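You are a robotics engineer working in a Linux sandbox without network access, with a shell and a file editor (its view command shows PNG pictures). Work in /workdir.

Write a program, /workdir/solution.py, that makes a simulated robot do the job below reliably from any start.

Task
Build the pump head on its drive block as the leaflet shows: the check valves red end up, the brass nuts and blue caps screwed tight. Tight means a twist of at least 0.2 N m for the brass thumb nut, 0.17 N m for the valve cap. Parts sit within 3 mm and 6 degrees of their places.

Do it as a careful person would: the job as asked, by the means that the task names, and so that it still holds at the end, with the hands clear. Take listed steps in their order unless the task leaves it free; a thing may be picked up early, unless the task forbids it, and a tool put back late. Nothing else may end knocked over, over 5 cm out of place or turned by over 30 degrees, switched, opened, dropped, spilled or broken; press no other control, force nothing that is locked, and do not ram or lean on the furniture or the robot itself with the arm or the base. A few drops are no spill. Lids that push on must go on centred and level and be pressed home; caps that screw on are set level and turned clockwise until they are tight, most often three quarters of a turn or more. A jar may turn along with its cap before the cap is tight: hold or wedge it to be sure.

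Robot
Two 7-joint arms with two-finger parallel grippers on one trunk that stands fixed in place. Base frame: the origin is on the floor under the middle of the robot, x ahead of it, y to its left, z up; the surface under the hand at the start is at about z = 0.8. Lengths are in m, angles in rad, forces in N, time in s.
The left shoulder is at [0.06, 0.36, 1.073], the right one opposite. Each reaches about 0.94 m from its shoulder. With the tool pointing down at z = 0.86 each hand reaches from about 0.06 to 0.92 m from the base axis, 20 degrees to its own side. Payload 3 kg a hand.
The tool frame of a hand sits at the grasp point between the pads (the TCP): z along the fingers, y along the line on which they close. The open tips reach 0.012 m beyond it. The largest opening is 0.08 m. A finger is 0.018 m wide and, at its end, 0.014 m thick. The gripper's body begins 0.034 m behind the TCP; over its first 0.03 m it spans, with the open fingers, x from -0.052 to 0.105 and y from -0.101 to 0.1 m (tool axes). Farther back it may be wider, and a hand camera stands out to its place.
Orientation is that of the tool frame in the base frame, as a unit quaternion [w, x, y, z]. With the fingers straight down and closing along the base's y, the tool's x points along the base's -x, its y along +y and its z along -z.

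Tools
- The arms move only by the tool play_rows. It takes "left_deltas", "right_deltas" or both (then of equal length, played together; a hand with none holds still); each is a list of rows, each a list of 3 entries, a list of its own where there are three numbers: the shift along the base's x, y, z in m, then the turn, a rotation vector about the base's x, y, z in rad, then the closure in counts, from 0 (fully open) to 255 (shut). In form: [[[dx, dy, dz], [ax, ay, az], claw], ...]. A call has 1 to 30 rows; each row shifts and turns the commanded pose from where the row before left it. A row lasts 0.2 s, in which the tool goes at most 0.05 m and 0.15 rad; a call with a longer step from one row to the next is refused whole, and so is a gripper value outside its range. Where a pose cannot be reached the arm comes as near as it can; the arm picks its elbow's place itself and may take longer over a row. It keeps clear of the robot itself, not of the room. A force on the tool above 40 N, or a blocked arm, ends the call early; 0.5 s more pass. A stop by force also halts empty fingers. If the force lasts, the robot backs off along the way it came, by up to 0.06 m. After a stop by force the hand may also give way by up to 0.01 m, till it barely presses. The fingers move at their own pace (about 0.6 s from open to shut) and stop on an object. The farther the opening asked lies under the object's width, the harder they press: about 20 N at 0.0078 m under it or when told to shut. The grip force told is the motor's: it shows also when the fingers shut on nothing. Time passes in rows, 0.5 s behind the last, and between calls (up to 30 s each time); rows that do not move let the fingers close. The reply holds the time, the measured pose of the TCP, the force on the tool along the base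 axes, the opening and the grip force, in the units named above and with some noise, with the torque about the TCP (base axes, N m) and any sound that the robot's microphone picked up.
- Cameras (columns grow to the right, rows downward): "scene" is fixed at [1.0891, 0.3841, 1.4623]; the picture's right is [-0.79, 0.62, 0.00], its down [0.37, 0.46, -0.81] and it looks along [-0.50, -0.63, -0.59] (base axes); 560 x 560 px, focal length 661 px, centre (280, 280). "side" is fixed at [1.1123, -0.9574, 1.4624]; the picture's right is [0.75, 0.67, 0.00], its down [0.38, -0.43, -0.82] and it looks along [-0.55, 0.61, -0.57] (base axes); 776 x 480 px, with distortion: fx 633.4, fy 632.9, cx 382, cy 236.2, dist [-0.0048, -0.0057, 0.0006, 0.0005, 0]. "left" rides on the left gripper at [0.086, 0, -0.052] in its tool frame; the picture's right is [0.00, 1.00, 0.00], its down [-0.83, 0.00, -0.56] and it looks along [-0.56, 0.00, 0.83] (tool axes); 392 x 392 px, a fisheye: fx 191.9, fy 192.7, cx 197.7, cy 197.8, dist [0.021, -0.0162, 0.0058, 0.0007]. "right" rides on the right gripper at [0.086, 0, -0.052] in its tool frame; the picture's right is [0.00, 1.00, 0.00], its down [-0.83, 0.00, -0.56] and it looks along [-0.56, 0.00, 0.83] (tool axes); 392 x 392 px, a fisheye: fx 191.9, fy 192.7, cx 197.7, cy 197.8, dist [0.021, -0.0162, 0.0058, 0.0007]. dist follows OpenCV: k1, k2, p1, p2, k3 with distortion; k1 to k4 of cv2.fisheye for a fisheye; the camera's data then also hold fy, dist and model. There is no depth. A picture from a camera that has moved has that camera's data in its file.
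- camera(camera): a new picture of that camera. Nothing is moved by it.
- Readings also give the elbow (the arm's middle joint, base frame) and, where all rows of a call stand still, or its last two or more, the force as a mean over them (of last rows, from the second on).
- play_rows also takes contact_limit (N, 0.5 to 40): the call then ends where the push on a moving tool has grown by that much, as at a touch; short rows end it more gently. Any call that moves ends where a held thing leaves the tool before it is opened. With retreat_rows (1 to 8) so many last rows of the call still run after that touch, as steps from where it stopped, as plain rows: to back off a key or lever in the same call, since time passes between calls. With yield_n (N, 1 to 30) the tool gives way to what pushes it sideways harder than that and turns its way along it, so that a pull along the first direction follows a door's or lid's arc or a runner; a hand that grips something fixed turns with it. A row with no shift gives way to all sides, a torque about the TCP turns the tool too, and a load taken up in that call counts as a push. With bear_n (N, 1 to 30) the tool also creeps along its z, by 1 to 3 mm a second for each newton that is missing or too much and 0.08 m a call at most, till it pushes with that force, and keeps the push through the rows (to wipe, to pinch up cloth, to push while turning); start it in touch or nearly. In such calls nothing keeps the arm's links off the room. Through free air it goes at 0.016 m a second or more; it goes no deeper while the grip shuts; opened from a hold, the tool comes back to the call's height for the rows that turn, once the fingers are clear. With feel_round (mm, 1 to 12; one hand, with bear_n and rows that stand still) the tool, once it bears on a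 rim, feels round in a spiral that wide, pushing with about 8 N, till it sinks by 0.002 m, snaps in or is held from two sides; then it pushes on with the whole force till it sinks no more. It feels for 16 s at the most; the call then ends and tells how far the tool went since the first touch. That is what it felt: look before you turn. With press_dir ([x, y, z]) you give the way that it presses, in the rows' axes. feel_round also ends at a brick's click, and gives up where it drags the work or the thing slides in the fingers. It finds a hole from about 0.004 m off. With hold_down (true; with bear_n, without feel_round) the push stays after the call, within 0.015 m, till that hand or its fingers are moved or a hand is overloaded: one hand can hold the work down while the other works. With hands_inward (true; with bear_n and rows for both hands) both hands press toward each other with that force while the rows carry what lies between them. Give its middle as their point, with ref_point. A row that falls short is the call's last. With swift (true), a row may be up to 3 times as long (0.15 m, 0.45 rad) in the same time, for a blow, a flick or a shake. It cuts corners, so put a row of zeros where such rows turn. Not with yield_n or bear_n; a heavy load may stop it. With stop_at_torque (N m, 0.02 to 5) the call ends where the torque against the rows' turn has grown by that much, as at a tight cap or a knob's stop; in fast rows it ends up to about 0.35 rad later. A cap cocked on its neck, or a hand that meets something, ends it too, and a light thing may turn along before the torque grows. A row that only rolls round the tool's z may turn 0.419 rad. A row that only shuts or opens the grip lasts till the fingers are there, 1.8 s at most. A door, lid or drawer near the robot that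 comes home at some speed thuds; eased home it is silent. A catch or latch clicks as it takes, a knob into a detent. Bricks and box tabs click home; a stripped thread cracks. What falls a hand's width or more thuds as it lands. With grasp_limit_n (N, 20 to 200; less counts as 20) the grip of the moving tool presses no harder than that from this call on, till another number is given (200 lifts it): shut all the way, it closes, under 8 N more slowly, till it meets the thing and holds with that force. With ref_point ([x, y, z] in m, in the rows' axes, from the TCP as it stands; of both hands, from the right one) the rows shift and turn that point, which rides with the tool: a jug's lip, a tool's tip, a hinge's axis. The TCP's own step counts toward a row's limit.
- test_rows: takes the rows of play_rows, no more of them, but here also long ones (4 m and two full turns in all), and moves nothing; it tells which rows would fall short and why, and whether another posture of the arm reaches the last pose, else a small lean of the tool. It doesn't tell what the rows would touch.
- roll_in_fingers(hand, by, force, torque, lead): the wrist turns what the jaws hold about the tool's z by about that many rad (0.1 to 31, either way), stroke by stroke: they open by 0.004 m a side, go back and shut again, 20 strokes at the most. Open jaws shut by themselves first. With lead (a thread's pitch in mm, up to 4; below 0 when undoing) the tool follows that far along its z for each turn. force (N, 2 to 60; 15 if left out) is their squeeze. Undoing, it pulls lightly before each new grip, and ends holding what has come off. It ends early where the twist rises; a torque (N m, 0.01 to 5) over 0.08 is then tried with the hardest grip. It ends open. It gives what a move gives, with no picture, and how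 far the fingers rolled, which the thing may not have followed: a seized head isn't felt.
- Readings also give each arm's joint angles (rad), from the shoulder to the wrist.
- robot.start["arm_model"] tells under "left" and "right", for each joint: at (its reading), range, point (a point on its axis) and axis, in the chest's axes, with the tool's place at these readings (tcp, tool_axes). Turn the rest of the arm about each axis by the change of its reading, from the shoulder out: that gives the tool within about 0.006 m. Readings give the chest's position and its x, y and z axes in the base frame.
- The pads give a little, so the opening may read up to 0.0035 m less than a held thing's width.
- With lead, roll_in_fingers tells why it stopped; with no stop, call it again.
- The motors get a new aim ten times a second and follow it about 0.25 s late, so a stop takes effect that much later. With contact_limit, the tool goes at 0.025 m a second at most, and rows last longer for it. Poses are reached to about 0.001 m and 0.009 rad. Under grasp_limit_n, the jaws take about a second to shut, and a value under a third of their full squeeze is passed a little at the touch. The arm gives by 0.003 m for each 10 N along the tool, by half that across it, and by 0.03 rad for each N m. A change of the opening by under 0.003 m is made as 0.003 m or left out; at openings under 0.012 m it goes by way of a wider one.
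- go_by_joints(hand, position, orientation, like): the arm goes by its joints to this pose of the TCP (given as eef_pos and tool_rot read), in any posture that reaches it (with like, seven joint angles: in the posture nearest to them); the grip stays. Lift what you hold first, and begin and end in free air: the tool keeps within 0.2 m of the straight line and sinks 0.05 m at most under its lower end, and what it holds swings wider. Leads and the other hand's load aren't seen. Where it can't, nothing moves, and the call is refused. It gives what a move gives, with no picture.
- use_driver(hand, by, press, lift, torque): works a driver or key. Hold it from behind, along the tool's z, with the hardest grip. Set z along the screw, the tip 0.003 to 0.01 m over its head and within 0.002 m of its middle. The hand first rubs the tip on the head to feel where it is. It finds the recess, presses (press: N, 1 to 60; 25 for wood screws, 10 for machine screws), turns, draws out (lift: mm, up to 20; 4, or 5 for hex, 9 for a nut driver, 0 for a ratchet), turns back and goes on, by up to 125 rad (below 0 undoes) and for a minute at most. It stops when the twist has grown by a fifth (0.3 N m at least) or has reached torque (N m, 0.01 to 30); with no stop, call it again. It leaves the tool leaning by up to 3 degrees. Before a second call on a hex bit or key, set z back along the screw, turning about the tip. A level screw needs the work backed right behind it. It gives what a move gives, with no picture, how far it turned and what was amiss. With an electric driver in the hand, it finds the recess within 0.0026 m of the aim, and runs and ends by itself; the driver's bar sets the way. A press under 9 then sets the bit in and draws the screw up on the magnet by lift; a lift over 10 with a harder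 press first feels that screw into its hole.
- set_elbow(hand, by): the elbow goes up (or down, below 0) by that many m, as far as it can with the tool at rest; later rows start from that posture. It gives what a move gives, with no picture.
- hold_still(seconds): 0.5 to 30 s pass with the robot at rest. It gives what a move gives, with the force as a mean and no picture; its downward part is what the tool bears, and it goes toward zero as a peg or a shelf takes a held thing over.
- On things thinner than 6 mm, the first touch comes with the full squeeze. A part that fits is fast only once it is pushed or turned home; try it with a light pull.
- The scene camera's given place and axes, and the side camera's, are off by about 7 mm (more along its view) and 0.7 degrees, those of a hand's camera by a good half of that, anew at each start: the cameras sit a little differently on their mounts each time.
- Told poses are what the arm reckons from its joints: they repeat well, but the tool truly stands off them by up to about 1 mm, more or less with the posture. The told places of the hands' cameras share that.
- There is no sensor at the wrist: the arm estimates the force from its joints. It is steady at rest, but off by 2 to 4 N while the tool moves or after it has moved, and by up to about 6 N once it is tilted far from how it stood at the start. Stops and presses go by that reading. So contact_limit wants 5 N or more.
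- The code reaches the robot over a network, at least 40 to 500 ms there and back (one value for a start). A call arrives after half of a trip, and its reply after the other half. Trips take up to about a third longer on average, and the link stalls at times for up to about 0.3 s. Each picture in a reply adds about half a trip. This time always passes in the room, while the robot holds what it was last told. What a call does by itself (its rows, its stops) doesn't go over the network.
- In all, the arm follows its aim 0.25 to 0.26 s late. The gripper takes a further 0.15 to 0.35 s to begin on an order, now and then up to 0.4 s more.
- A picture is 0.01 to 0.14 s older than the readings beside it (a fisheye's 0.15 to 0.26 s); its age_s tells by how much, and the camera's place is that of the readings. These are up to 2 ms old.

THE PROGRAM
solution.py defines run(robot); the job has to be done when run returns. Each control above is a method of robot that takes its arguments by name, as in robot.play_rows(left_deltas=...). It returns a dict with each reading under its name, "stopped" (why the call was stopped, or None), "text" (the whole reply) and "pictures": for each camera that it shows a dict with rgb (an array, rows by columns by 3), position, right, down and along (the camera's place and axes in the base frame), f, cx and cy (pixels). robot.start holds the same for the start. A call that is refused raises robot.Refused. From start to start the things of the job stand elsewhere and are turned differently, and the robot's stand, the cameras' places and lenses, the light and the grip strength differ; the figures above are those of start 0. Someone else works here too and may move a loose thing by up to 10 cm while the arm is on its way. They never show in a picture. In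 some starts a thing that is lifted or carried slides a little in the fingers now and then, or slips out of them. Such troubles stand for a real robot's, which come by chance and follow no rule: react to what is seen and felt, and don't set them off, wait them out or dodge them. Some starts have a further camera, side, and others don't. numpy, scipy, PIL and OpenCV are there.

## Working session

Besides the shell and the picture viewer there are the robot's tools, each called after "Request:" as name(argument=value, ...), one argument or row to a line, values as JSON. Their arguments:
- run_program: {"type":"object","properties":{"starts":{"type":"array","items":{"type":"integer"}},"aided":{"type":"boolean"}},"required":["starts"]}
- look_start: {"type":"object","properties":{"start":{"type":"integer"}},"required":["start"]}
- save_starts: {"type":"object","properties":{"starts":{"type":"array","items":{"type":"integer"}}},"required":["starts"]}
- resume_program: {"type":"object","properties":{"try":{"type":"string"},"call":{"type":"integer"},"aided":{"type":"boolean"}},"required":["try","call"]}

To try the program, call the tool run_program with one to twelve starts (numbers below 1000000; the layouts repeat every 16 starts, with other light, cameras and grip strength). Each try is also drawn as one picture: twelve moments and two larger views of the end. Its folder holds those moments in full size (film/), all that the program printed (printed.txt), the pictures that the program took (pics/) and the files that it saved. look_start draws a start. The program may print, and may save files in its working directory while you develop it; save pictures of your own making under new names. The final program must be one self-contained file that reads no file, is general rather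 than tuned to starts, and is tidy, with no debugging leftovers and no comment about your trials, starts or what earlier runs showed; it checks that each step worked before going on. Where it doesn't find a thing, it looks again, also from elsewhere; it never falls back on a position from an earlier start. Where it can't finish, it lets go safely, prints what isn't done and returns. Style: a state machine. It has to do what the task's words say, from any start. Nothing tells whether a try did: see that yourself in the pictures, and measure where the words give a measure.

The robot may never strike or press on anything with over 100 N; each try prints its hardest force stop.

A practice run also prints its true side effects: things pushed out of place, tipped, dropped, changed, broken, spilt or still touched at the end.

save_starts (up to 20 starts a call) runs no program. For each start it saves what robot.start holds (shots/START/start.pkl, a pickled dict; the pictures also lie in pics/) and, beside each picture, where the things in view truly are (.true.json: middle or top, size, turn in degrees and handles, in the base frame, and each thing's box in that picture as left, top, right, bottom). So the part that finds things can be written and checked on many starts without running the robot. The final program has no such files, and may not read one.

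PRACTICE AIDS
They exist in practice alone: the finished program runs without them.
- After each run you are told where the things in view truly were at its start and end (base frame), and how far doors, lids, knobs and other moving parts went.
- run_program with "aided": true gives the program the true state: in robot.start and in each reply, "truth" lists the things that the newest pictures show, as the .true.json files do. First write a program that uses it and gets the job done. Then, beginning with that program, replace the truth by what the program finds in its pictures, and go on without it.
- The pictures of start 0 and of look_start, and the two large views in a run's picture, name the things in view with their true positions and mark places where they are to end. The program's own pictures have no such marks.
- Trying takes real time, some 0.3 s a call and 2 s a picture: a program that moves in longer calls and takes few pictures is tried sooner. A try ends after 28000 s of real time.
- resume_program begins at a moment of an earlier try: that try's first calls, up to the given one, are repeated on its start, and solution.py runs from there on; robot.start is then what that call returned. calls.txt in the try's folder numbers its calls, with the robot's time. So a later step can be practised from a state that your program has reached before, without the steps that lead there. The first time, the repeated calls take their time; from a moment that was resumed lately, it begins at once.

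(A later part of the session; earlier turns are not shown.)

```bash
cd /workdir; cat src/35_scene.py src/40_arm.py
```

```text
# ---------------------------------------------------------------------------- what is known

STOCK = {PISTON_HOLDER: 1, VALVE_HOLDER: 1, PLATE: 1, HEAD: 1, CAP: 2, NUT: 2, LINK: 1, SEAL: 2,
         VALVE: 2, PISTON: 2}
POCKETS = {PISTON: (PISTON_HOLDER, (-0.075, -0.03, 0.03, 0.075)),
           VALVE: (VALVE_HOLDER, (-0.02, 0.02))}
POCKET_FLOOR = 0.006
FLAT_ON_BENCH = np.array([0.01, 0.01, 0.00001, 0.0001, 0.0001, 0.2])
CLOSE_UP = np.array([0.003, 0.003, 0.0005, 0.002, 0.002, 0.05])
FAINT, SEEN, SURE = 0.32, 0.42, 0.6  # ratings: worth a try when all else fails, seen, beyond doubt
NOTHING = np.zeros((0, 3))


def overlap(a, b):
    """Whether two things claim the same room: the core of the smaller lies within the larger."""
    small, large = sorted((a, b), key=lambda thing: thing.shape.radius)
    if norm(small.middle - large.middle) > small.shape.radius + large.shape.radius:
        return False
    return large.contains(apply(small.pose, small.shape.core), -0.0015)


def around(point, distance):
    return point[:2] - distance, point[:2] + distance


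def within(area, point, margin=0.0):
    return (area[0] - margin < point[:2]).all() and (point[:2] < area[1] + margin).all()


def find_leaflet(views, area):
    finds = ranked(Find(support(thing, best_views(thing, views, [])), thing)
                   for _, thing in spot(LEAFLET, Chart(views, area), 5, reach=10))
    note("leaflet", finds)
    if not finds or finds[0].merit < 0.55:
        raise Trouble("the leaflet is not to be seen")
    return finds[0].thing


class Scene:
    """The things that have been found, with their poses."""

    def __init__(self):
        self.things = []
        self.astray = set()  # the kinds of which one has been lost from sight
        self.illusions = []  # finds that did not bear a closer look
        self.least = SEEN  # the rating from which a fallen part counts as seen

    def all_of(self, shape):
        return [thing for thing in self.things if thing.shape is shape]

    @property
    def block(self):
        return self.all_of(BLOCK)[0]

    @property
    def leaflet(self):
        return self.all_of(LEAFLET)[0]

    def missing(self):
        return [shape for shape in STOCK if len(self.all_of(shape)) < STOCK[shape]]

    def others(self, *things):
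        return [thing for thing in self.things if thing not in things and not thing.held]

    def forget(self, thing):
        self.things.remove(thing)
        self.astray.add(thing.shape)

    def cloud(self, *but):
        return np.vstack([NOTHING] + [thing.cloud() for thing in self.others(*but)])

    def move(self, thing, pose):
        """Notes a new pose.  The fitted parts go along with the block."""
        for part in self.things:
            if part.fitted and thing.shape is BLOCK:
                part.pose = pose @ inverse(thing.pose) @ part.pose
        thing.pose = pose

    def measure(self, thing, views, spread=CLOSE_UP):
        """Refines a thing's pose.  Tells whether the views show it there."""
        shifts = [0 * UP] + [0.004 * way for way in heading(np.arange(6)) if spread[0] > 0.002]
        merit, found = ranked(try_guess(thing.shape, nudged(thing.pose, shift), views, self.others(thing), spread, 5.0)
                              for shift in shifts)[0]
        note("measure", thing, found, merit, views)
        seen = merit > (self.least if thing.tilt > 0.05 else SEEN)
        if seen:
            self.move(thing, levelled(found, thing.pose))
        return seen

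    def calibrate(self, block, views):
        """Corrects the cameras' mounts on the block.  Tells whether the views then agree."""
        before = {view.mount: view.mount.error for view in views}
        trial = Thing(BLOCK, upright(*block.pose[:2, 3], BENCH, yaw_of(block.pose)))
        for reach in (9, 4):
            fit([trial], views, FLAT_ON_BENCH, reach, self.others(block), calibrate=True)
        merit = rating(trial, views, self.others(block))
        note("calibrate", merit, trial, views)
        if merit > SEEN:
            self.move(block, trial.pose)
        else:
            for mount, error in before.items():
                mount.correct(error - mount.error)
        return merit > SEEN

    def find_landmarks(self, views):
        """Finds the block and the leaflet, and roughly calibrates the cameras."""
        self.things = []
        finds = ranked(spot(BLOCK, Chart(views, WORK_AREA), 3, reach=8))
        block = next((thing for _, thing in finds if self.calibrate(thing, views)), None)
        if block is None:
            raise Trouble("the drive block is not to be seen")
        self.things = [block, find_leaflet(views, WORK_AREA)]

    def follow_block(self, views):
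        """Finds the block again, near where it was."""
        block, before = self.block, self.block.pose
        finds = ranked(spot(BLOCK, Chart(views, around(block.middle, 0.25)), 3, reach=6))
        note("block", finds)
        for _, found in finds:
            turned = found.pose[:3, 0] @ before[:3, 0] < 0
            self.move(block, found.pose @ upright(0, 0, 0, math.pi * turned))
            if self.measure(block, views):
                return
        self.move(block, before)

    def check_stock(self, views, area):
        """Follows the block if it has been moved, and forgets loose things that are gone."""
        for thing in self.others(self.leaflet):
            if thing.fitted or not within(area, thing.middle) or not best_views(thing, views, self.others()):
                continue
            if self.measure(thing, views):
                continue
            if thing.shape is BLOCK:
                self.follow_block(views)
            else:
                self.forget(thing)

    def in_pockets(self, shape, views):
        holder, pockets = POCKETS.get(shape, (None, ()))
        for thing, x in itertools.product(self.all_of(holder), pockets):
            guess = thing.pose @ frame((x, 0, POCKET_FLOOR))
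            merit, found = try_guess(shape, guess, views, self.others(), CLOSE_UP)
            yield Find(merit, Thing(shape, levelled(found, guess)))

    def plausible(self, thing):
        """Whether a thing would be free of the others, and at rest on the bench or against them."""
        others = [other for other in self.others()
                  if norm(other.middle - thing.middle) < other.shape.radius + thing.shape.radius]
        if any(overlap(thing, other) for other in others):
            return False
        if thing.floor < BENCH + 0.005 and not thing.leans:
            return True
        return any(other.contains(thing.cloud() - 0.002 * UP, 0.003) for other in others)

    def charts_for_falls(self, views, area):
        """Charts of the bench and of the flat tops on it, wherever a falling part can land."""
        yield Chart(views, area, [self.leaflet])
        for thing in self.others(self.leaflet):
            if thing.tilt < 0.1 and within(area, thing.middle, thing.shape.radius):
                for box in (solid for solid in thing.shape.solids if isinstance(solid, Box)):
                    points = apply(thing.pose, box.cloud())
                    low, high = points.min(0), points.max(0)
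                    yield Chart(views, (low[:2] - 0.04, high[:2] + 0.04), [self.leaflet], high[2])

    def fallen(self, shape, views, area):
        """The finds of a part that may have fallen: lying flat or, where none is sure, leaning."""
        charts, known = list(self.charts_for_falls(views, area)), self.all_of(shape)
        finds = [find for chart in charts for tilt in shape.tilts
                 for find in spot(shape, chart, STOCK[shape] + 2, shape.laid(tilt), admit=self.plausible)]
        if sum(merit > SURE for merit, _ in finds) < STOCK[shape] - len(known):
            finds += [find for chart in charts if chart.floor < BENCH + 0.017 for rest in shape.leanings()
                      for find in spot(shape, chart, 2, rest, admit=self.plausible)]
        return finds

    def take_stock(self, views, area):
        """Looks in the views for what is missing, the larger things first."""
        bench = Chart(views, area, [self.block, self.leaflet])
        for shape in self.missing():
            fell = shape in self.astray and len(shape.tilts) > 1
            finds = (self.fallen(shape, views, area) if fell
                     else spot(shape, bench, STOCK[shape] + 2, admit=self.plausible))
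            finds = ranked(self.discounted(*find) for find in [*finds, *self.in_pockets(shape, views)])
            note("stock", shape, finds)
            for merit, found in finds:
                known = self.all_of(shape)
                if merit > (self.least if fell else SEEN) and len(known) < STOCK[shape] and not any(
                        overlap(found, thing) for thing in known):
                    found.doubtful = fell
                    self.things.append(found)

    def discounted(self, merit, thing):
        doubts = sum(other.shape is thing.shape and overlap(other, thing) for other in self.illusions)
        return Find(merit * 0.75 ** doubts, thing)

# ---------------------------------------------------------------------------- the arms

FULL_OPENING = 0.08
UPPER_ARM, FOREARM, ELBOW_SET = 0.3266, 0.3928, 0.0825
WRIST_BACK, WRIST_ASIDE = 0.207, 0.088
LINK_RADIUS, ELBOW_RADIUS = 0.058, 0.093
HAND_BOXES = [(np.array(low), np.array(high)) for low, high in (
    ((-0.023, -0.102, -0.055), (0.023, 0.102, -0.034)),  # palm
    ((-0.032, -0.102, -0.155), (0.032, 0.102, -0.055)),  # body
    ((-0.053, -0.019, -0.083), (-0.03, 0.019, -0.045)),  # box at the back
    ((0.068, -0.016, -0.083), (0.106, 0.016, -0.046)),  # camera
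    ((0.03, -0.008, -0.1), (0.07, 0.008, -0.068)))]  # camera stalk
CARRY_HEIGHT = BENCH + 0.06
HIGH = BENCH + 0.34
SIDE_LIMIT = 0.76  # how far to either side the arms may go, clear of what stands beside the bench
STIFFNESS = 3300  # N for each m that the arm gives along the tool


def pose_of(stance):
    """The tool's pose for a stance: x, y, z, the heading of its camera side, lean and roll.

    The fingers lean toward the camera side, about the line on which they close.
    """
    (x, y, z), (ch, cl, cr), (sh, sl, sr) = stance[:3], map(math.cos, stance[3:]), map(math.sin, stance[3:])
    return np.array([[ch * cl, ch * sl * sr + sh * cr, ch * sl * cr - sh * sr, x],
                     [sh * cl, sh * sl * sr - ch * cr, sh * sl * cr + ch * sr, y],
                     [sl, -cl * sr, -cl * cr, z],
                     [0, 0, 0, 1]])


def stance_of(pose):
    yaw, pitch, roll = Rotation.from_matrix(pose[:3, :3]).as_euler("ZYX")
    return np.append(pose[:3, 3], [yaw, -pitch, wrap(roll - math.pi)])


def stance_at(point, yaw, lean=0.0, roll=0.0):
    return np.append(point, [yaw, lean, roll])


def stance_with_eye(eye, yaw, lean):
    return stance_at(eye - apply(pose_of(stance_at((0, 0, 0), yaw, lean)), CAMERA_AT), yaw, lean)


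def raised(stance, by):
    return stance + [0, 0, by, 0, 0, 0]


def backed(stance, by):
    """The stance drawn back along the fingers."""
    return np.append(apply(pose_of(stance), (0, 0, -by)), stance[3:])


def between(a, b, shift=0.04, turn=0.14):
    """Evenly spaced stances from just after a up to b."""
    yaw, lean, roll = np.abs(b - a)[3:]
    count = max(1, math.ceil(norm(b[:3] - a[:3]) / shift), math.ceil(math.hypot(yaw + roll, lean) / turn))
    return [a + (b - a) * (i + 1) / count for i in range(count)]


def stretches(way):
    """A way cut into pieces, in none of which the tool turns far."""
    turned = np.cumsum(norm(np.diff(way, axis=0, prepend=way[:1])[:, 3:]))
    count = max(1, math.ceil(turned[-1] / 1.6))
    pieces = np.split(way, np.searchsorted(turned, np.arange(1, count) * turned[-1] / count) + 1)
    return [list(piece) for piece in pieces]


@functools.lru_cache(maxsize=50)
def hand_corners(opening):
    return np.vstack([grid_of(*zip(low, high)) for low, high in HAND_BOXES + finger_boxes(opening)])


def hand_floor(stance, opening):
    """The height of the hand's lowest point."""
    return apply(pose_of(stance), hand_corners(opening))[:, 2].min()


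def box_gap(points, low, high):
    beyond = np.maximum(low - points, points - high)
    return norm(np.maximum(beyond, 0)) + np.minimum(beyond.max(-1), 0)


def line_gap(points, a, b):
    along = np.clip((points - a) @ (b - a) / ((b - a) @ (b - a)), 0, 1)
    return norm(points - a - along[:, None] * (b - a))


class Arm:
    """One arm: its reach, its room to move, its moves, its grip and its camera."""

    def __init__(self, robot, side, readings):
        self.robot, self.side, self.readings = robot, side, readings
        model = robot.start["arm_model"][side]
        self.shoulder = np.add(robot.start["chest position"], model["point"][0])
        self.outward = math.copysign(1, self.shoulder[1])
        sign = math.copysign(1, np.dot(model["axis"][6], model["tool_axes"][2]))
        self.roll_range = sorted(sign * limit for limit in model["range"][6])
        self.mount = Mount()
        self.aim = self.pose
        self.claw = 0
        self.held, self.hold = None, None

    # Readings

    def reading(self, name):
        return self.readings[f"{self.side}_{name}"]

    @property
    def pose(self):
        turn = Rotation.from_quat(np.roll(self.reading("tool_rot"), -1))
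        return frame(self.reading("eef_pos"), turn.as_rotvec())

    @property
    def stance(self):
        return stance_of(self.aim)

    @property
    def opening(self):
        return self.reading("grip_width")

    @property
    def grips(self):
        """Whether the fingers press on something between them."""
        return self.opening > 0.002 and self.reading("gripper_force") > 5

    @property
    def force(self):
        return np.array(self.reading("force"))

    @property
    def push(self):
        """The force with which the tool bears down."""
        return self.force[2]

    def call(self, control, **arguments):
        reply = getattr(self.robot, control)(**arguments)
        self.readings.update(reply)
        if self.held:
            self.held.pose = self.pose @ self.hold
            if not self.grips:
                raise Trouble(f"the {self.held.shape.name} has left the fingers")
        return reply

    def look(self):
        picture = self.call("camera", camera=self.side)["pictures"][self.side]
        return View(picture, self.mount, self.pose, self.opening, self.held)

    def viewpoint(self, target, cloud, yaw, lean, slant, distance, yaw_cost=0.5):
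        """The clear stance nearest to a wish: to see `target` from so far, at such a slant."""
        grid = grid_of(yaw + np.arange(-12, 12) * math.tau / 24, {lean, -0.25, 0.0, 0.3, 0.6},
                       {slant, -0.6, -0.3, 0.0, 0.3, 0.6, 0.9}, distance * np.array([1, 1.2, 1.5, 1.9, 2.4]))
        off_centre = grid[:, 2] + grid[:, 1] - CAMERA_SLANT
        grid = grid[(off_centre > -0.68) & (off_centre < 0.35)]
        cost = np.abs(grid - [yaw, lean, slant, distance]) @ [yaw_cost, 1.0, 1.0, 1.5 / distance]
        for yaw, lean, slant, distance in grid[np.argsort(cost)]:
            eye = target + distance * (math.sin(slant) * heading(yaw) + math.cos(slant) * UP)
            if norm(eye - self.shoulder) < 1.0:
                stance = stance_with_eye(eye, yaw, lean)
                if self.can_take(stance, cloud, 0.085):
                    return stance
        return None

    # Reach and room

    def posture(self, pose):
        """Wrist, elbow, stretch to spare and the wrist's angle to spare, with the elbow up."""
        axis = pose[:3, 2]
        hub = pose[:3, 3] - WRIST_BACK * axis
        inward = back = unit(self.shoulder - hub)
        for _ in range(3):
            aside = back + 0.6 * inward
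            aside = unit(aside - (aside @ axis) * axis)
            wrist = hub + WRIST_ASIDE * aside
            span = math.dist(wrist, self.shoulder)
            ahead = (wrist - self.shoulder) / span
            above = unit(UP - ahead[2] * ahead)
            out = (span ** 2 + UPPER_ARM ** 2 - FOREARM ** 2) / (2 * span)
            elbow = self.shoulder + out * ahead + math.sqrt(max(UPPER_ARM ** 2 - out ** 2, 0)) * above
            back = unit(elbow + ELBOW_SET * above - wrist)
        low, high = self.roll_range
        roll = math.atan2(-aside @ pose[:3, 1], aside @ pose[:3, 0])
        under = unit(back[2] * back - UP)
        bend = axis @ under + 0.7 * (axis @ np.cross(back, under)) ** 2  # below 0 the wrist would flip
        return (wrist, elbow, min(UPPER_ARM + FOREARM - span, span - 0.24),
                min((high - low) / 2 - abs(wrap(roll - (high + low) / 2)), bend + 0.24))

    def easy_yaw(self, point):
        """The heading of the camera side with which the wrist is in the middle of its range."""
        return bearing(point, self.shoulder) - sum(self.roll_range) / 2

    def turn_to(self, yaw):
        """How far the upright tool has to turn to a heading, the way round that the wrist allows."""
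        easy = self.easy_yaw(self.stance[:3])
        return wrap(yaw - easy) - wrap(self.stance[3] - easy)

    def spare_reach(self, stance):
        """How much farther the arm could stretch here; below 0 where it can't take the stance."""
        _, _, stretch, angle = self.posture(pose_of(stance))
        return stretch if angle > 0.12 else -1.0

    def room(self, stance, cloud, opening, load=True):
        """The least gap from the arm (and its load) to a cloud of points."""
        pose = pose_of(stance)
        low, high = np.array(HAND_BOXES + finger_boxes(opening)).transpose(1, 0, 2)
        local = (cloud - pose[:3, 3]) @ pose[:3, :3]
        local = local[box_gap(local, low.min(0), high.max(0)) < (0.07 if self.held else 0.02)]
        gaps = [box_gap(local[:, None], low, high).min(initial=0.02),
                SIDE_LIMIT - np.abs(apply(pose, hand_corners(opening))[:, 1]).max()]
        if self.held and load:
            shape, inside = self.held.shape, apply(inverse(self.hold), local)
            gaps.append(box_gap(inside, shape.low, shape.high).min(initial=0.03) - 0.01)
        wrist, elbow, _, _ = self.posture(pose)
        tall = cloud[cloud[:, 2] > min(wrist[2], pose[2, 3] - 0.15 * pose[2, 2]) - 0.1]
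        cheek = wrist - self.outward * 0.09 * unit(np.cross(pose[:3, 2], wrist - pose[:3, 3]))
        for a, b in ((apply(pose, (0, 0, -0.15)), apply(pose, (0, 0, -0.24))),
                     (wrist, cheek), (cheek, elbow), ((wrist + elbow) / 2, elbow)):
            gaps.append(line_gap(tall, a, b).min(initial=SIDE_LIMIT - abs(b[1])) - LINK_RADIUS)
        across = 0.05 * unit(np.cross(UP, elbow - self.shoulder))
        for a, b in ((elbow - across, elbow + across), (self.shoulder + 0.12 * UP, elbow)):
            gaps.append(line_gap(tall, a, b).min(initial=SIDE_LIMIT - abs(b[1])) - ELBOW_RADIUS)
        return min(gaps)

    def is_clear(self, stance, cloud, gap, over_bench=0.011):
        return (hand_floor(stance, self.opening) > BENCH + over_bench
                and self.room(stance, cloud, self.opening) > gap)

    def can_take(self, stance, cloud, over_bench=0.012):
        return self.spare_reach(stance) > 0.004 and self.is_clear(stance, cloud, 0.012, over_bench)

    def holding(self, part, hold, width):
        """A stand-in for this arm with a part in its fingers, to plan with."""
        arm = copy.copy(self)
        arm.readings = {**self.readings, f"{self.side}_grip_width": width}
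        arm.held, arm.hold = part, hold
        return arm

    def lowest_point(self, stance):
        """The height of the finger tips, or of the load's underside."""
        tips = stance[2] - 0.015
        if not self.held:
            return tips
        return min(tips, apply(pose_of(stance) @ self.hold, self.held.shape.cloud)[:, 2].min())

    # Moves

    def rows(self, stances):
        poses = [self.aim] + [pose_of(stance) for stance in stances]
        return {f"{self.side}_deltas": [
            [(b[:3, 3] - a[:3, 3]).tolist(), turn_between(a, b).tolist(), self.claw]
            for a, b in zip(poses, poses[1:])]}

    def play(self, stances, **options):
        """Plays rows through the stances.  Returns why the robot stopped early, or None."""
        for first in range(0, len(stances), 30):
            batch = stances[first:first + 30]
            reply = self.call("play_rows", **self.rows(batch), **options)
            if reply["stopped"] or "out of reach" in reply["text"]:
                self.aim = self.pose
                return reply["stopped"] or "out of reach"
            self.aim = pose_of(batch[-1])
        return None

    def glide(self, stances):
        """Goes through stances in free air, and comes to rest at the last."""
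        for _ in range(3):
            stop = self.play(stances + stances[-1:] * 2)
            if stop:
                raise Trouble(f"the {self.side} arm did not get through ({stop})")
            if norm(self.pose[:3, 3] - stances[-1][:3]) < 0.002:
                return
            self.aim = self.pose
            stances = self.line_to(stances[-1])
        raise Trouble(f"the {self.side} arm fell short")

    def line_to(self, goal, step=0.02):
        start = self.stance
        return between(start, np.append(goal[:3], start[3:] + wrap(goal[3:] - start[3:])), step)

    def lifted(self, stance, height):
        """The stance raised to carry its load over the bench, and on to a height if in reach."""
        stance = raised(stance, max(0.0, CARRY_HEIGHT - self.lowest_point(stance)))
        while stance[2] < height and self.spare_reach(raised(stance, 0.01)) > 0.002:
            stance = raised(stance, 0.01)
        return stance

    def routes(self, start, goal):
        """Ways to a goal, the plainest first: up, across (perhaps by a further point) and down."""
        turn = wrap(goal[3] - start[3])
        middle = (start[:2] + goal[:2]) / 2
        inward = unit(self.shoulder[:2] - middle)
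        detours = [middle + inward * a + inward[::-1] * [b, -b] for a, b in (
            (0, 0), (0.1, 0), (-0.1, 0), (0.1, 0.15), (0.1, -0.15), (-0.15, 0.15), (-0.15, -0.15))]
        for height in BENCH + np.array([0, 0.1, 0.13, 0.16, 0.2, 0.25, 0.3, 0.35, 0.4]):
            ends = [(self.lifted(start, height), self.lifted(end, height), end) for end in (
                goal + [0, 0, 0, start[3] + by - goal[3], 0, 0]
                for by in (turn, turn - math.copysign(math.tau, turn)))]
            yield from ends
            if height > BENCH + 0.15:
                for (first, last, end), detour, share in itertools.product(ends, detours, (1, 0, 0.5)):
                    turned = (first + share * (last - first))[3:]
                    yield first, np.concatenate([detour, [height], turned]), last, end

    def clear_ways(self, start, goal, cloud, most=None):
        """The routes to a goal that are within reach and clear of the cloud, row by row."""
        for first, *further, end in itertools.islice(self.routes(start, goal), most):
            legs = zip([first] + further, further)
            across = [first] + [s for a, b in legs for s in between(a, b, 0.02, 0.1)]
            upward = between(start, first, 0.02)[1:] + between(across[-1], end, 0.02)
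            if (all(self.spare_reach(s) > 0.001 for s in across + upward)
                    and all(self.is_clear(s, cloud, 0.01) for s in across)
                    and all(self.room(s, cloud, self.opening, False) > 0 for s in upward)):
                corners, way = [start, first] + further + [end], []
                for a, b in zip(corners, corners[1:]):
                    if norm(b - a) > 1e-4:
                        brisk = norm((b - a)[:2]) > 1e-4 and not self.held
                        way += between(a, b, 0.04 if brisk else 0.024) + [b]
                yield way or [end]

    def go_toward(self, goal, cloud, even_if_wound=False):
        """Follows a clear way to a stance, till the shoulder turns over.  Tells whether there was one."""
        for way in itertools.islice(self.clear_ways(self.stance, goal, cloud), 12):
            if "every row is in reach" in self.robot.test_rows(**self.rows(thinned(np.array(way), 30)))["text"]:
                for stretch in stretches(way):
                    self.glide(stretch)
                    self.lift_elbow()
                    if self.is_wound and not even_if_wound:
                        break
                return True
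        return False

    def try_travel(self, goal, cloud):
        """Goes to a stance by a clear way.  Tells whether there was one."""
        for _ in range(2):
            if self.is_wound:
                self.unwind(cloud)
            if not self.go_toward(goal, cloud):
                return False
            if not self.is_wound:
                return True
        return False

    def lift_elbow(self):
        """Brings the elbow back up where it has swung aside.  The lower it is, the more that matters."""
        highest = self.posture(self.pose)[1][2]
        sag = highest - self.reading("elbow")[2]
        if sag > (0.03 if highest > BENCH + 0.44 else 0.009):
            self.call("set_elbow", hand=self.side, by=float(sag))

    @property
    def is_wound(self):
        """Whether the shoulder has turned over, which keeps the elbow from rising."""
        return abs(self.reading("joint angles")[2]) > 1.6

    def unwind(self, cloud):
        """Turns the shoulder back, high up where the upper arm stands upright."""
        point = self.shoulder + 0.57 * heading(-0.2 * self.outward) + 0.1 * UP
        rest = stance_at(point, self.easy_yaw(point))
        for stance in (self.lifted(self.stance, rest[2]), rest):
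            self.go_toward(stance, cloud, even_if_wound=True)
        if norm(self.stance[:3] - point) > 0.02:
            raise Trouble(f"the {self.side} arm has no way to unwind")
        first, _, third, *others = self.reading("joint angles")
        self.call("go_by_joints", hand=self.side, position=self.reading("eef_pos"),
                  orientation=self.reading("tool_rot"), like=[first + third, 0.0, 0.0, *others])
        self.aim = self.pose

    def travel(self, goal, cloud):
        if not self.try_travel(goal, cloud):
            raise Trouble(f"the {self.side} arm has no clear way")

    def settle(self, goal):
        """Trims the pose in free air.  The arm ignores tiny steps, so each goes by a small hop."""
        target = pose_of(goal)
        self.play(self.line_to(goal))
        for _ in range(3):
            miss, twist = self.pose[:3, 3] - goal[:3], turn_between(target, self.pose)
            if norm(miss * [1, 1, 0.4]) < 0.0005 and norm(twist * [0.5, 0.5, 1]) < 0.004:
                return
            self.aim = nudged(target, 0.7 * miss, 0.7 * twist)
            self.play([goal + [0, 0, 0.003, 0.02, 0, 0], goal])

    def feel_toward(self, goal, step=0.004, limit=7):
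        """Goes straight to a stance close by, till it touches.  Returns how far it fell short."""
        short = norm(self.pose[:3, 3] - goal[:3])
        for attempt in range(4):
            stop = self.play(self.line_to(goal, step), contact_limit=limit)
            before, short = short, norm(self.pose[:3, 3] - goal[:3])
            if not stop or short < 0.0015 or (attempt and short > before - 0.001):
                break
            step = 0.002
        return short

    def feel_round(self):
        """Bears down lightly and feels for the hole under the load."""
        stop = self.play([self.stance] * 3, bear_n=8, press_dir=[0, 0, -1], feel_round=3)
        self.aim = self.pose if stop else nudged(self.pose, -UP * max(0.0, self.push) / STIFFNESS)

    def press(self, force):
        """Goes down step by step till it bears with about that force, giving way to the side."""
        unloaded = self.force
        for _ in range(14):
            missing = min(force - self.push, 12)
            if missing < 2.5:
                return
            aside = 0.6 * (self.force - unloaded)[:2] * (self.push > 5)
            if self.play([self.stance + np.array([*aside, -missing, 0, 0, 0]) / STIFFNESS]):
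                break
        raise Trouble(f"the {self.side} hand could not press as it should")

    def rise(self, by):
        self.glide(between(self.stance, raised(self.stance, by), 0.015))

    def roll_by(self, angle, lift=0.0, step=0.35, **options):
        """Turns the upright tool on the spot.  Tells whether a twist stopped it."""
        stop = self.play(between(self.stance, self.stance + [0, 0, lift, angle, 0, 0], turn=step), **options)
        if stop and "torque" not in stop:
            raise Trouble(f"the {self.side} wrist did not get round ({stop})")
        return bool(stop)

    def roll_to(self, goal):
        """Turns the empty hand on the spot and then shifts it a little, to a stance."""
        self.roll_by(self.turn_to(goal[3]))
        if norm(self.pose[:3, 3] - self.aim[:3, 3]) > 0.0012:
            self.aim = self.pose
        self.play(self.line_to(goal, 0.01))

    def open_to(self, opening):
        self.claw = int(np.clip(round(255 * (1 - opening / FULL_OPENING)), 0, 255))
        self.play([self.stance])

    def open_wide(self, cloud):
        """Opens the fingers all the way, at a height where they have the room."""
        if self.claw:
            by = next((by for by in np.arange(0, 0.2, 0.01)
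                       if self.room(raised(self.stance, by), cloud, FULL_OPENING) > 0.005), 0.2)
            if by:
                self.rise(by)
            self.open_to(FULL_OPENING)

    def take(self, part, hold):
        self.held, self.hold = part, hold
        part.held, part.pose = True, self.pose @ hold

    def give_up(self):
        """Notes that the load is no longer carried."""
        if self.held:
            self.held.held, self.held = False, None

    def release(self, opening):
        self.give_up()
        self.open_to(opening)
```

```bash
cd /workdir; cat src/50_plan.py
```

```text
# ---------------------------------------------------------------------------- planning

# How each kind of part is gripped and fitted, in the leaflet's order.  `width` lies between the
# pads and `grip` is the height of the grasp point over the part's foot.  The finger tips can
# press on it at the height `top`, standing `tips` apart.  `places` lie along the block, on the
# `base` part.  The foot meets the base at the height `entry`, slides in as far as `stop` and
# ends at `seat`; a threaded part gets there along its `pitch`, and has to take a `twist`.
Fitting = namedtuple("Fitting", "shape width grip top tips places base entry stop seat pitch twist",
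                     defaults=(0, 0))
BORES, STUDS = (-BORE_X, BORE_X), (-STUD_X, STUD_X)
FITTINGS = (
    Fitting(PISTON, 0.0138, 0.037, 0.066, 0.0, BORES, BLOCK, 0.05, 0.036, 0.026),
    Fitting(PLATE, 0.032, 0.022, 0.018, 0.013, (0,), BLOCK, 0.105, 0.0525, 0.05),
    Fitting(SEAL, 0.0138, 0.0138, 0.0088, 0.008, BORES, PLATE, 0.092, 0.069, 0.068),
    Fitting(HEAD, 0.032, 0.022, 0.028, 0.013, (0,), BLOCK, 0.105, 0.068, 0.068),
    Fitting(NUT, 0.0256, 0.016, 0.017, 0.016, STUDS, BLOCK, 0.105, 0.1018, 0.096, 0.001, 0.2),
    Fitting(VALVE, 0.0098, 0.026, 0.024, 0.0, BORES, HEAD, 0.11, 0.098, 0.096),
    Fitting(CAP, 0.0226, 0.024, 0.026, 0.013, BORES, HEAD, 0.12, 0.1084, 0.104, 0.0015, 0.17),
    Fitting(LINK, 0.063, 0.025, 0.0248, 0.055, (0,), HEAD, 0.13, 0.127, 0.122))
# From what tilt off a resting pose, and from what height, a part that is let go settles in it.
LEEWAY = {PISTON: (0.16, 0.002), PLATE: (0.6, 0.042), SEAL: (0.6, 0.01), HEAD: (0.6, 0.032),
          NUT: (0.4, 0.008), VALVE: (0.2, 0.003), CAP: (0.35, 0.004), LINK: (0.09, 0.002)}
LEANS = (0.0, 0.2, -0.2, 0.35, -0.35, 0.48, -0.48, -0.53, 0.58, -0.58, 0.7, 0.8, 0.9)
OFF_CENTRE = {PLATE: (0, 0.008, 0.02, 0.035), HEAD: (0, 0.006, 0.012)}  # where else pads may take them
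MOST_LEAN = 1.42
LEANING = tuple((lean, 0.0) for lean in LEANS)
SLANTS = tuple(itertools.product(LEANS, (0.0, 0.12, -0.12, 0.24, -0.24)))
PLUMB, NEAR_PLUMB = ((0.0, 0.0),), ((0.0, 0.0), (0.2, 0.0), (-0.2, 0.0))
ALL_ROUND = np.arange(24) * math.tau / 24
PLAY = 0.017  # how much wider than a part the fingers open
SNUG_PLAY = 0.007
PAD = 0.007  # how far beyond the grasp point the pads take hold
TIPS = 0.012  # how far the finger tips reach beyond it
SKIM = 0.0018  # how close the hand may come to what a part rests on
PLUG_WIDTH, PORT_WIDTH, ROD_WIDTH = 0.013, 0.0158, 0.005
PINCH_OPENING = 0.05
OUTERMOST = 0.9  # how far to the side the leaflet's middle may be slid
STROKE = 3.0  # the most that the wrist turns in one go

# How to go about a grasp: the gap to keep from things, how much wider than the part to open, how
# far beside the pads' middle the part may lie, and whether they may close on it at any angle.
Manner = namedtuple("Manner", "gap play offsets skew")
ROOMY = Manner(0.003, PLAY, (0,), False)
SNUG = Manner(0.0008, SNUG_PLAY, (0, 0.003, -0.003, 0.006, -0.006), False)
SKEW = Manner(0.0015, SNUG_PLAY, (0, 0.004, -0.004), True)
Grasp = namedtuple("Grasp", "cost arm stance hold width opening skew")
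Spot = namedtuple("Spot", "pose stance")  # where a part comes to rest, and where the hand lets go


def near(cloud, point, distance):
    return cloud[norm(cloud[:, :2] - point[:2]) < distance]


def turns_of(part):
    """The turns about its axis that leave a part looking the same."""
    if abs(part.pose[2, 2]) < 0.99:
        return np.zeros(1)
    return ALL_ROUND if part.shape.is_round else np.array([0, math.pi])


def no_worse(part):
    """The tilts at which a part may be laid down, the most upright first."""
    return [tilt for tilt in (0.0, LYING, OVERTURNED) if tilt < part.tilt + 0.4]


def over_floor(stance, opening, floor=BENCH):
    """The stance, raised if the hand would otherwise touch the floor."""
    return raised(stance, max(0.0, floor + SKIM - hand_floor(stance, opening)))


def handles(fitting, tilt):
    """Where a part can be gripped squarely: the pads' middle, the line on which they close, and the width."""
    shape, width, level = fitting.shape, fitting.width, fitting.grip - PAD
    lines = heading(ALL_ROUND)
    if shape is LINK:
        yield from (((0, 0, z), line, width) for z in (level, level + 0.004) for line in lines[::12])
        yield from (((x, 0, level), line, PLUG_WIDTH) for x in BORES for line in lines)
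        return
    if shape is HEAD and tilt > 0.6:
        yield from (((x, 0, 0.0415), line, PORT_WIDTH) for x in BORES for line in lines[::12])
    across = [(shape.height - level if tilt > 2.8 else level, width)]
    if shape is PISTON and tilt > 0.6:
        across += [(0.012, width), (0.056, ROD_WIDTH)]
    length = shape.height if shape.is_round else shape.solids[0].high[2]
    for x in {sign * x for x in OFF_CENTRE.get(shape, [0]) for sign in BOTH}:
        yield from (((x, 0, z), line, wide) for z, wide in across
                    for line in (lines if shape.is_round else lines[6::12]))
        yield from (((x, 0, length / 2), sign * UP, length) for sign in BOTH)


def skew_handles(part):
    """The like for pads that close on a part at any angle, and turn it as they do."""
    for line in heading(ALL_ROUND) @ part.pose[:3, :3]:
        width = np.ptp(part.shape.cloud @ line)
        if width < FULL_OPENING - SNUG_PLAY:
            yield part.shape.middle, line, width


def grasps(arm, part, fitting, slants, manner=ROOMY):
    """The ways in which an arm can reach for a part and grip it, the plainest first.

    Where the pads do not meet the part squarely, they turn it as they close.
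    """
    easy, floor, lying = arm.easy_yaw(part.middle), part.floor, abs(part.pose[2, 2]) < 0.8
    offsets = [0] if part.shape in OFF_CENTRE else manner.offsets
    most_slope = 0.45 if part.leans and not part.shape.is_round else 0.132
    options = []
    for point, line, width in skew_handles(part) if manner.skew else handles(fitting, part.tilt):
        line = part.pose[:3, :3] @ line
        if abs(line[2]) < most_slope:
            yaw = math.atan2(line[1], line[0]) + math.pi / 2
            cost = 15 * math.dist(point, (0, 0, fitting.grip - PAD)) + 0.08 * abs(wrap(yaw - easy))
            for (lean, roll), offset, share in itertools.product(
                    slants, offsets, (0, 0.6) if abs(line[2]) > 0.132 else (0,)):
                roll -= share * line[2]
                options.append((cost + 15 * abs(offset) + max(lean, -1.5 * lean) + 5 * abs(roll + line[2]),
                                tuple(point), tuple(line), offset, yaw, lean, roll, width))
    for cost, point, line, offset, yaw, lean, roll, width in sorted(options):
        point = apply(part.pose, point) + offset * heading(yaw)
        opening = min(width + manner.play, FULL_OPENING)
        stance = over_floor(backed(stance_at(point, yaw, lean, roll), PAD), opening, floor)
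        tool = pose_of(stance)
        tips = apply(tool, [(x, 0, TIPS) for x in (-0.009, 0.009)])[:, 2].min()
        if tips < (point[2] - 0.002 if lying else floor + part.shape.height - 0.004):
            tool = nudged(tool, turn=np.cross(tool[:3, 1], line), about=apply(tool, (0, 0, PAD)))
            yield Grasp(cost, arm, stance, inverse(tool) @ part.pose, width, opening, manner.skew)


def is_free(grasp, cloud, gap):
    """Whether the arm can come down into a grasp, with so much to spare."""
    arm, stance = grasp.arm, grasp.stance
    if arm.spare_reach(stance) < gap or arm.spare_reach(raised(stance, 0.07)) < gap:
        return False
    cloud = cloud[cloud[:, 2] > hand_floor(stance, grasp.opening) - SKIM + 0.0005]
    return all(arm.room(raised(stance, by), cloud, grasp.opening, False) > gap
               for by in (0, 0.02, 0.04, 0.06))


def way_to_lay(shape, grasp, tilt, care=1.0):
    """How to tip a gripped part and let it go on the bench, for it to settle at a tilt.

    Only the share `care` of the part's leeway is used.  Returns a Spot, or None.
    """
    tool = pose_of(grasp.stance)
    part = Thing(shape, tool @ grasp.hold)
    hinges = [unit(np.cross(UP, part.pose[:3, 2]))]
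    if part.tilt > 2.8:
        hinges = [sign * (tool[:3, 1] if shape.is_round else part.pose[:3, 0]) for sign in BOTH]
    slack, fall = care * np.array(LEEWAY[shape])
    whole = tilt - part.tilt
    angles = whole - math.copysign(1, whole) * np.linspace(0, min(slack, abs(whole)), 12)
    turns = Rotation.from_rotvec([angle * hinge for angle in angles for hinge in hinges])
    ups = turns.inv().apply(UP).T
    lowest = (part.cloud() @ ups).min(0)
    drops = lowest + SKIM - (apply(tool, hand_corners(grasp.opening)) @ ups).min(0)
    for best in np.flatnonzero((drops < fall) & (tool[:3, 2] @ ups < -math.cos(MOST_LEAN)))[:1]:
        move = nudged(np.eye(4), turn=turns[best].as_rotvec(), about=part.middle * [1, 1, 0])
        move[2, 3] = BENCH + max(drops[best], 0.0) - lowest[best]
        return Spot(Thing(shape, move @ part.pose).resting(tilt).pose, stance_of(move @ tool))
    return None


def placings(arm, part, hold, cloud, opening, rise, yaw, gap=0.002):
    """The turns about its axis in which a held part can be put at its pose, those near `yaw` first."""
    stances = {turn: stance_of(part.pose @ upright(0, 0, 0, turn) @ inverse(hold)) for turn in turns_of(part)}
    for turn in sorted(stances, key=lambda t: abs(wrap(stances[t][3] - yaw))):
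        way = [raised(stances[turn], by) for by in (0, rise / 3, rise)]
        if (all(arm.spare_reach(stance) > gap for stance in way)
                and all(arm.room(stance, cloud, opening, False) > gap for stance in way)):
            yield turn


def side_gap(shape, pose, cloud):
    """The room around a shape that rests on the bench."""
    into = inverse(upright(*pose[:3, 3], yaw_of(pose)))
    own = apply(into @ pose, shape.cloud)[:, :2]
    return box_gap(apply(into, cloud)[:, :2], own.min(0), own.max(0)).min(initial=1.0)


def free_spots(part, builder, cloud, room):
    """Poses on the bench to which a part can be shifted and turned, in the builder's reach.

    The nearest come first, as far as they have `room` around them.
    """
    spots = grid_of(np.arange(0.44, 0.84, 0.02), np.arange(-0.6, 0.61, 0.02), [part.middle[2]])
    away = norm((spots - builder.shoulder)[:, :2])
    spots = spots[(away > 0.42) & (away < 0.77)]
    gaps = KDTree(cloud[:, :2]).query(spots[:, :2])[0]
    order = np.argsort(norm(spots - part.middle) + 2 * np.maximum(room - gaps, 0))
    count = {1: 12, 2: 6}.get(len(turns_of(part)), 1)
    turns = [(-1) ** k * ((k + 1) // 2) * math.pi / 6 for k in range(count)]
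    for spot in spots[order][gaps[order] > 0.04]:
        for turn in turns:
            pose = nudged(part.pose, spot - part.middle, turn * UP, part.middle)
            if side_gap(part.shape, pose, near(cloud, spot, 0.15)) > 0.025:
                yield pose


def clear_sector(arm, stance, sink, cloud, opening):
    """The headings between which the hand can turn on the spot while it sinks by so much."""
    def clear(yaw):
        turned = stance_at(stance[:3], yaw)
        return all(arm.spare_reach(s) > 0.001 and arm.room(s, cloud, opening, False) > 0.0015
                   for s in (turned, raised(turned, -sink)))

    low, high = ([stance[3], *itertools.takewhile(clear, stance[3] + sign * ALL_ROUND[1:])][-1]
                 for sign in BOTH)
    easy = stance[3] + wrap(arm.easy_yaw(stance[:3]) - stance[3])
    middle = min(max(easy, low + STROKE / 2), high - STROKE / 2)
    return max(low, middle - STROKE / 2), min(high, middle + STROKE / 2)


def touching(arm, point):
    """The least leaning stance in which the shut finger tips touch a point from above."""
    outward = bearing(arm.shoulder, point)
    for lean in np.arange(0.3, 0.91, 0.05):
        stance = stance_at(point - 0.002 * heading(outward) + 0.015 * UP, outward, lean)
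        if min(arm.spare_reach(raised(stance, by)) for by in (-0.004, 0.06)) > 0.002:
            return stance
    return None


def drag_way(arm, part, cloud):
    """The stances that draw a part toward the arm by its top, so that nothing is in the way."""
    body = part.shape.solids[0]
    points = apply(part.pose @ body.place, body.cloud())
    top = np.append(points.mean(0)[:2], points[:, 2].max())
    inward = bearing(top, arm.shoulder)
    for length, beyond, turn in grid_of((0.09, 0.07, 0.05), (0.008, 0), (0, 0.3, -0.3, 0.6, -0.6)):
        shifts = np.linspace(0, length, 10)[:, None] * heading(inward + turn)
        way = [touching(arm, top - beyond * heading(inward) + shift) for shift in shifts]
        if all(stance is not None and arm.room(stance, cloud, 0.0) > 0.004
               and side_gap(part.shape, nudged(part.pose, shift), cloud) > 0.012
               for stance, shift in zip(way, shifts)):
            return way
    raise Trouble(f"the {part.shape.name} cannot be drawn nearer")


def leaflet_track(home, offset):
    """The leaflet's pose when slid outward by so much: square to the bench, along its near edge."""
    share = min(1.0, offset / 0.2)
    askew = wrap(2 * yaw_of(home) - math.pi) / 2
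    return nudged(home, (-0.05 * share, math.copysign(offset, home[1, 3]), 0), -share * askew * UP)


def leaflet_way(arm, leaflet, home, offset, cloud):
    """The stances in which a hand that pinches the leaflet's inner edge slides it to an offset."""
    sheet = LEAFLET.solids[0]
    inner = -math.copysign(1, home[1, 0] * home[1, 3])
    offsets = np.linspace(abs(leaflet.pose[1, 3] - home[1, 3]), min(offset, OUTERMOST - abs(home[1, 3])), 21)
    poses = [leaflet.pose] + [leaflet_track(home, by) for by in offsets[1:]]
    for slant, up, flip in grid_of((0.35, 0.5, 0.15), (-0.02, 0.01, -0.05, 0.04, 0.07), (1, -1)):
        fingers, closing = np.array([-inner * math.cos(slant), -math.sin(slant), 0]), flip * inner * UP
        pinch = frame((inner * (sheet.high[0] - 0.008), up, sheet.low[2] / 2))
        pinch[:3, :3] = np.column_stack([np.cross(closing, fingers), closing, fingers])
        way = [stance_of(pose @ sheet.place @ pinch) for pose in poses]
        if all(arm.spare_reach(stance) > 0.004 and arm.room(stance, cloud, PINCH_OPENING) > 0.012
               and hand_floor(stance, PINCH_OPENING) > BENCH + 0.012
               for stance in way + [backed(way[0], 0.05), backed(way[-1], 0.05)]):
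            return way
    raise Trouble("the leaflet cannot be slid along")
```

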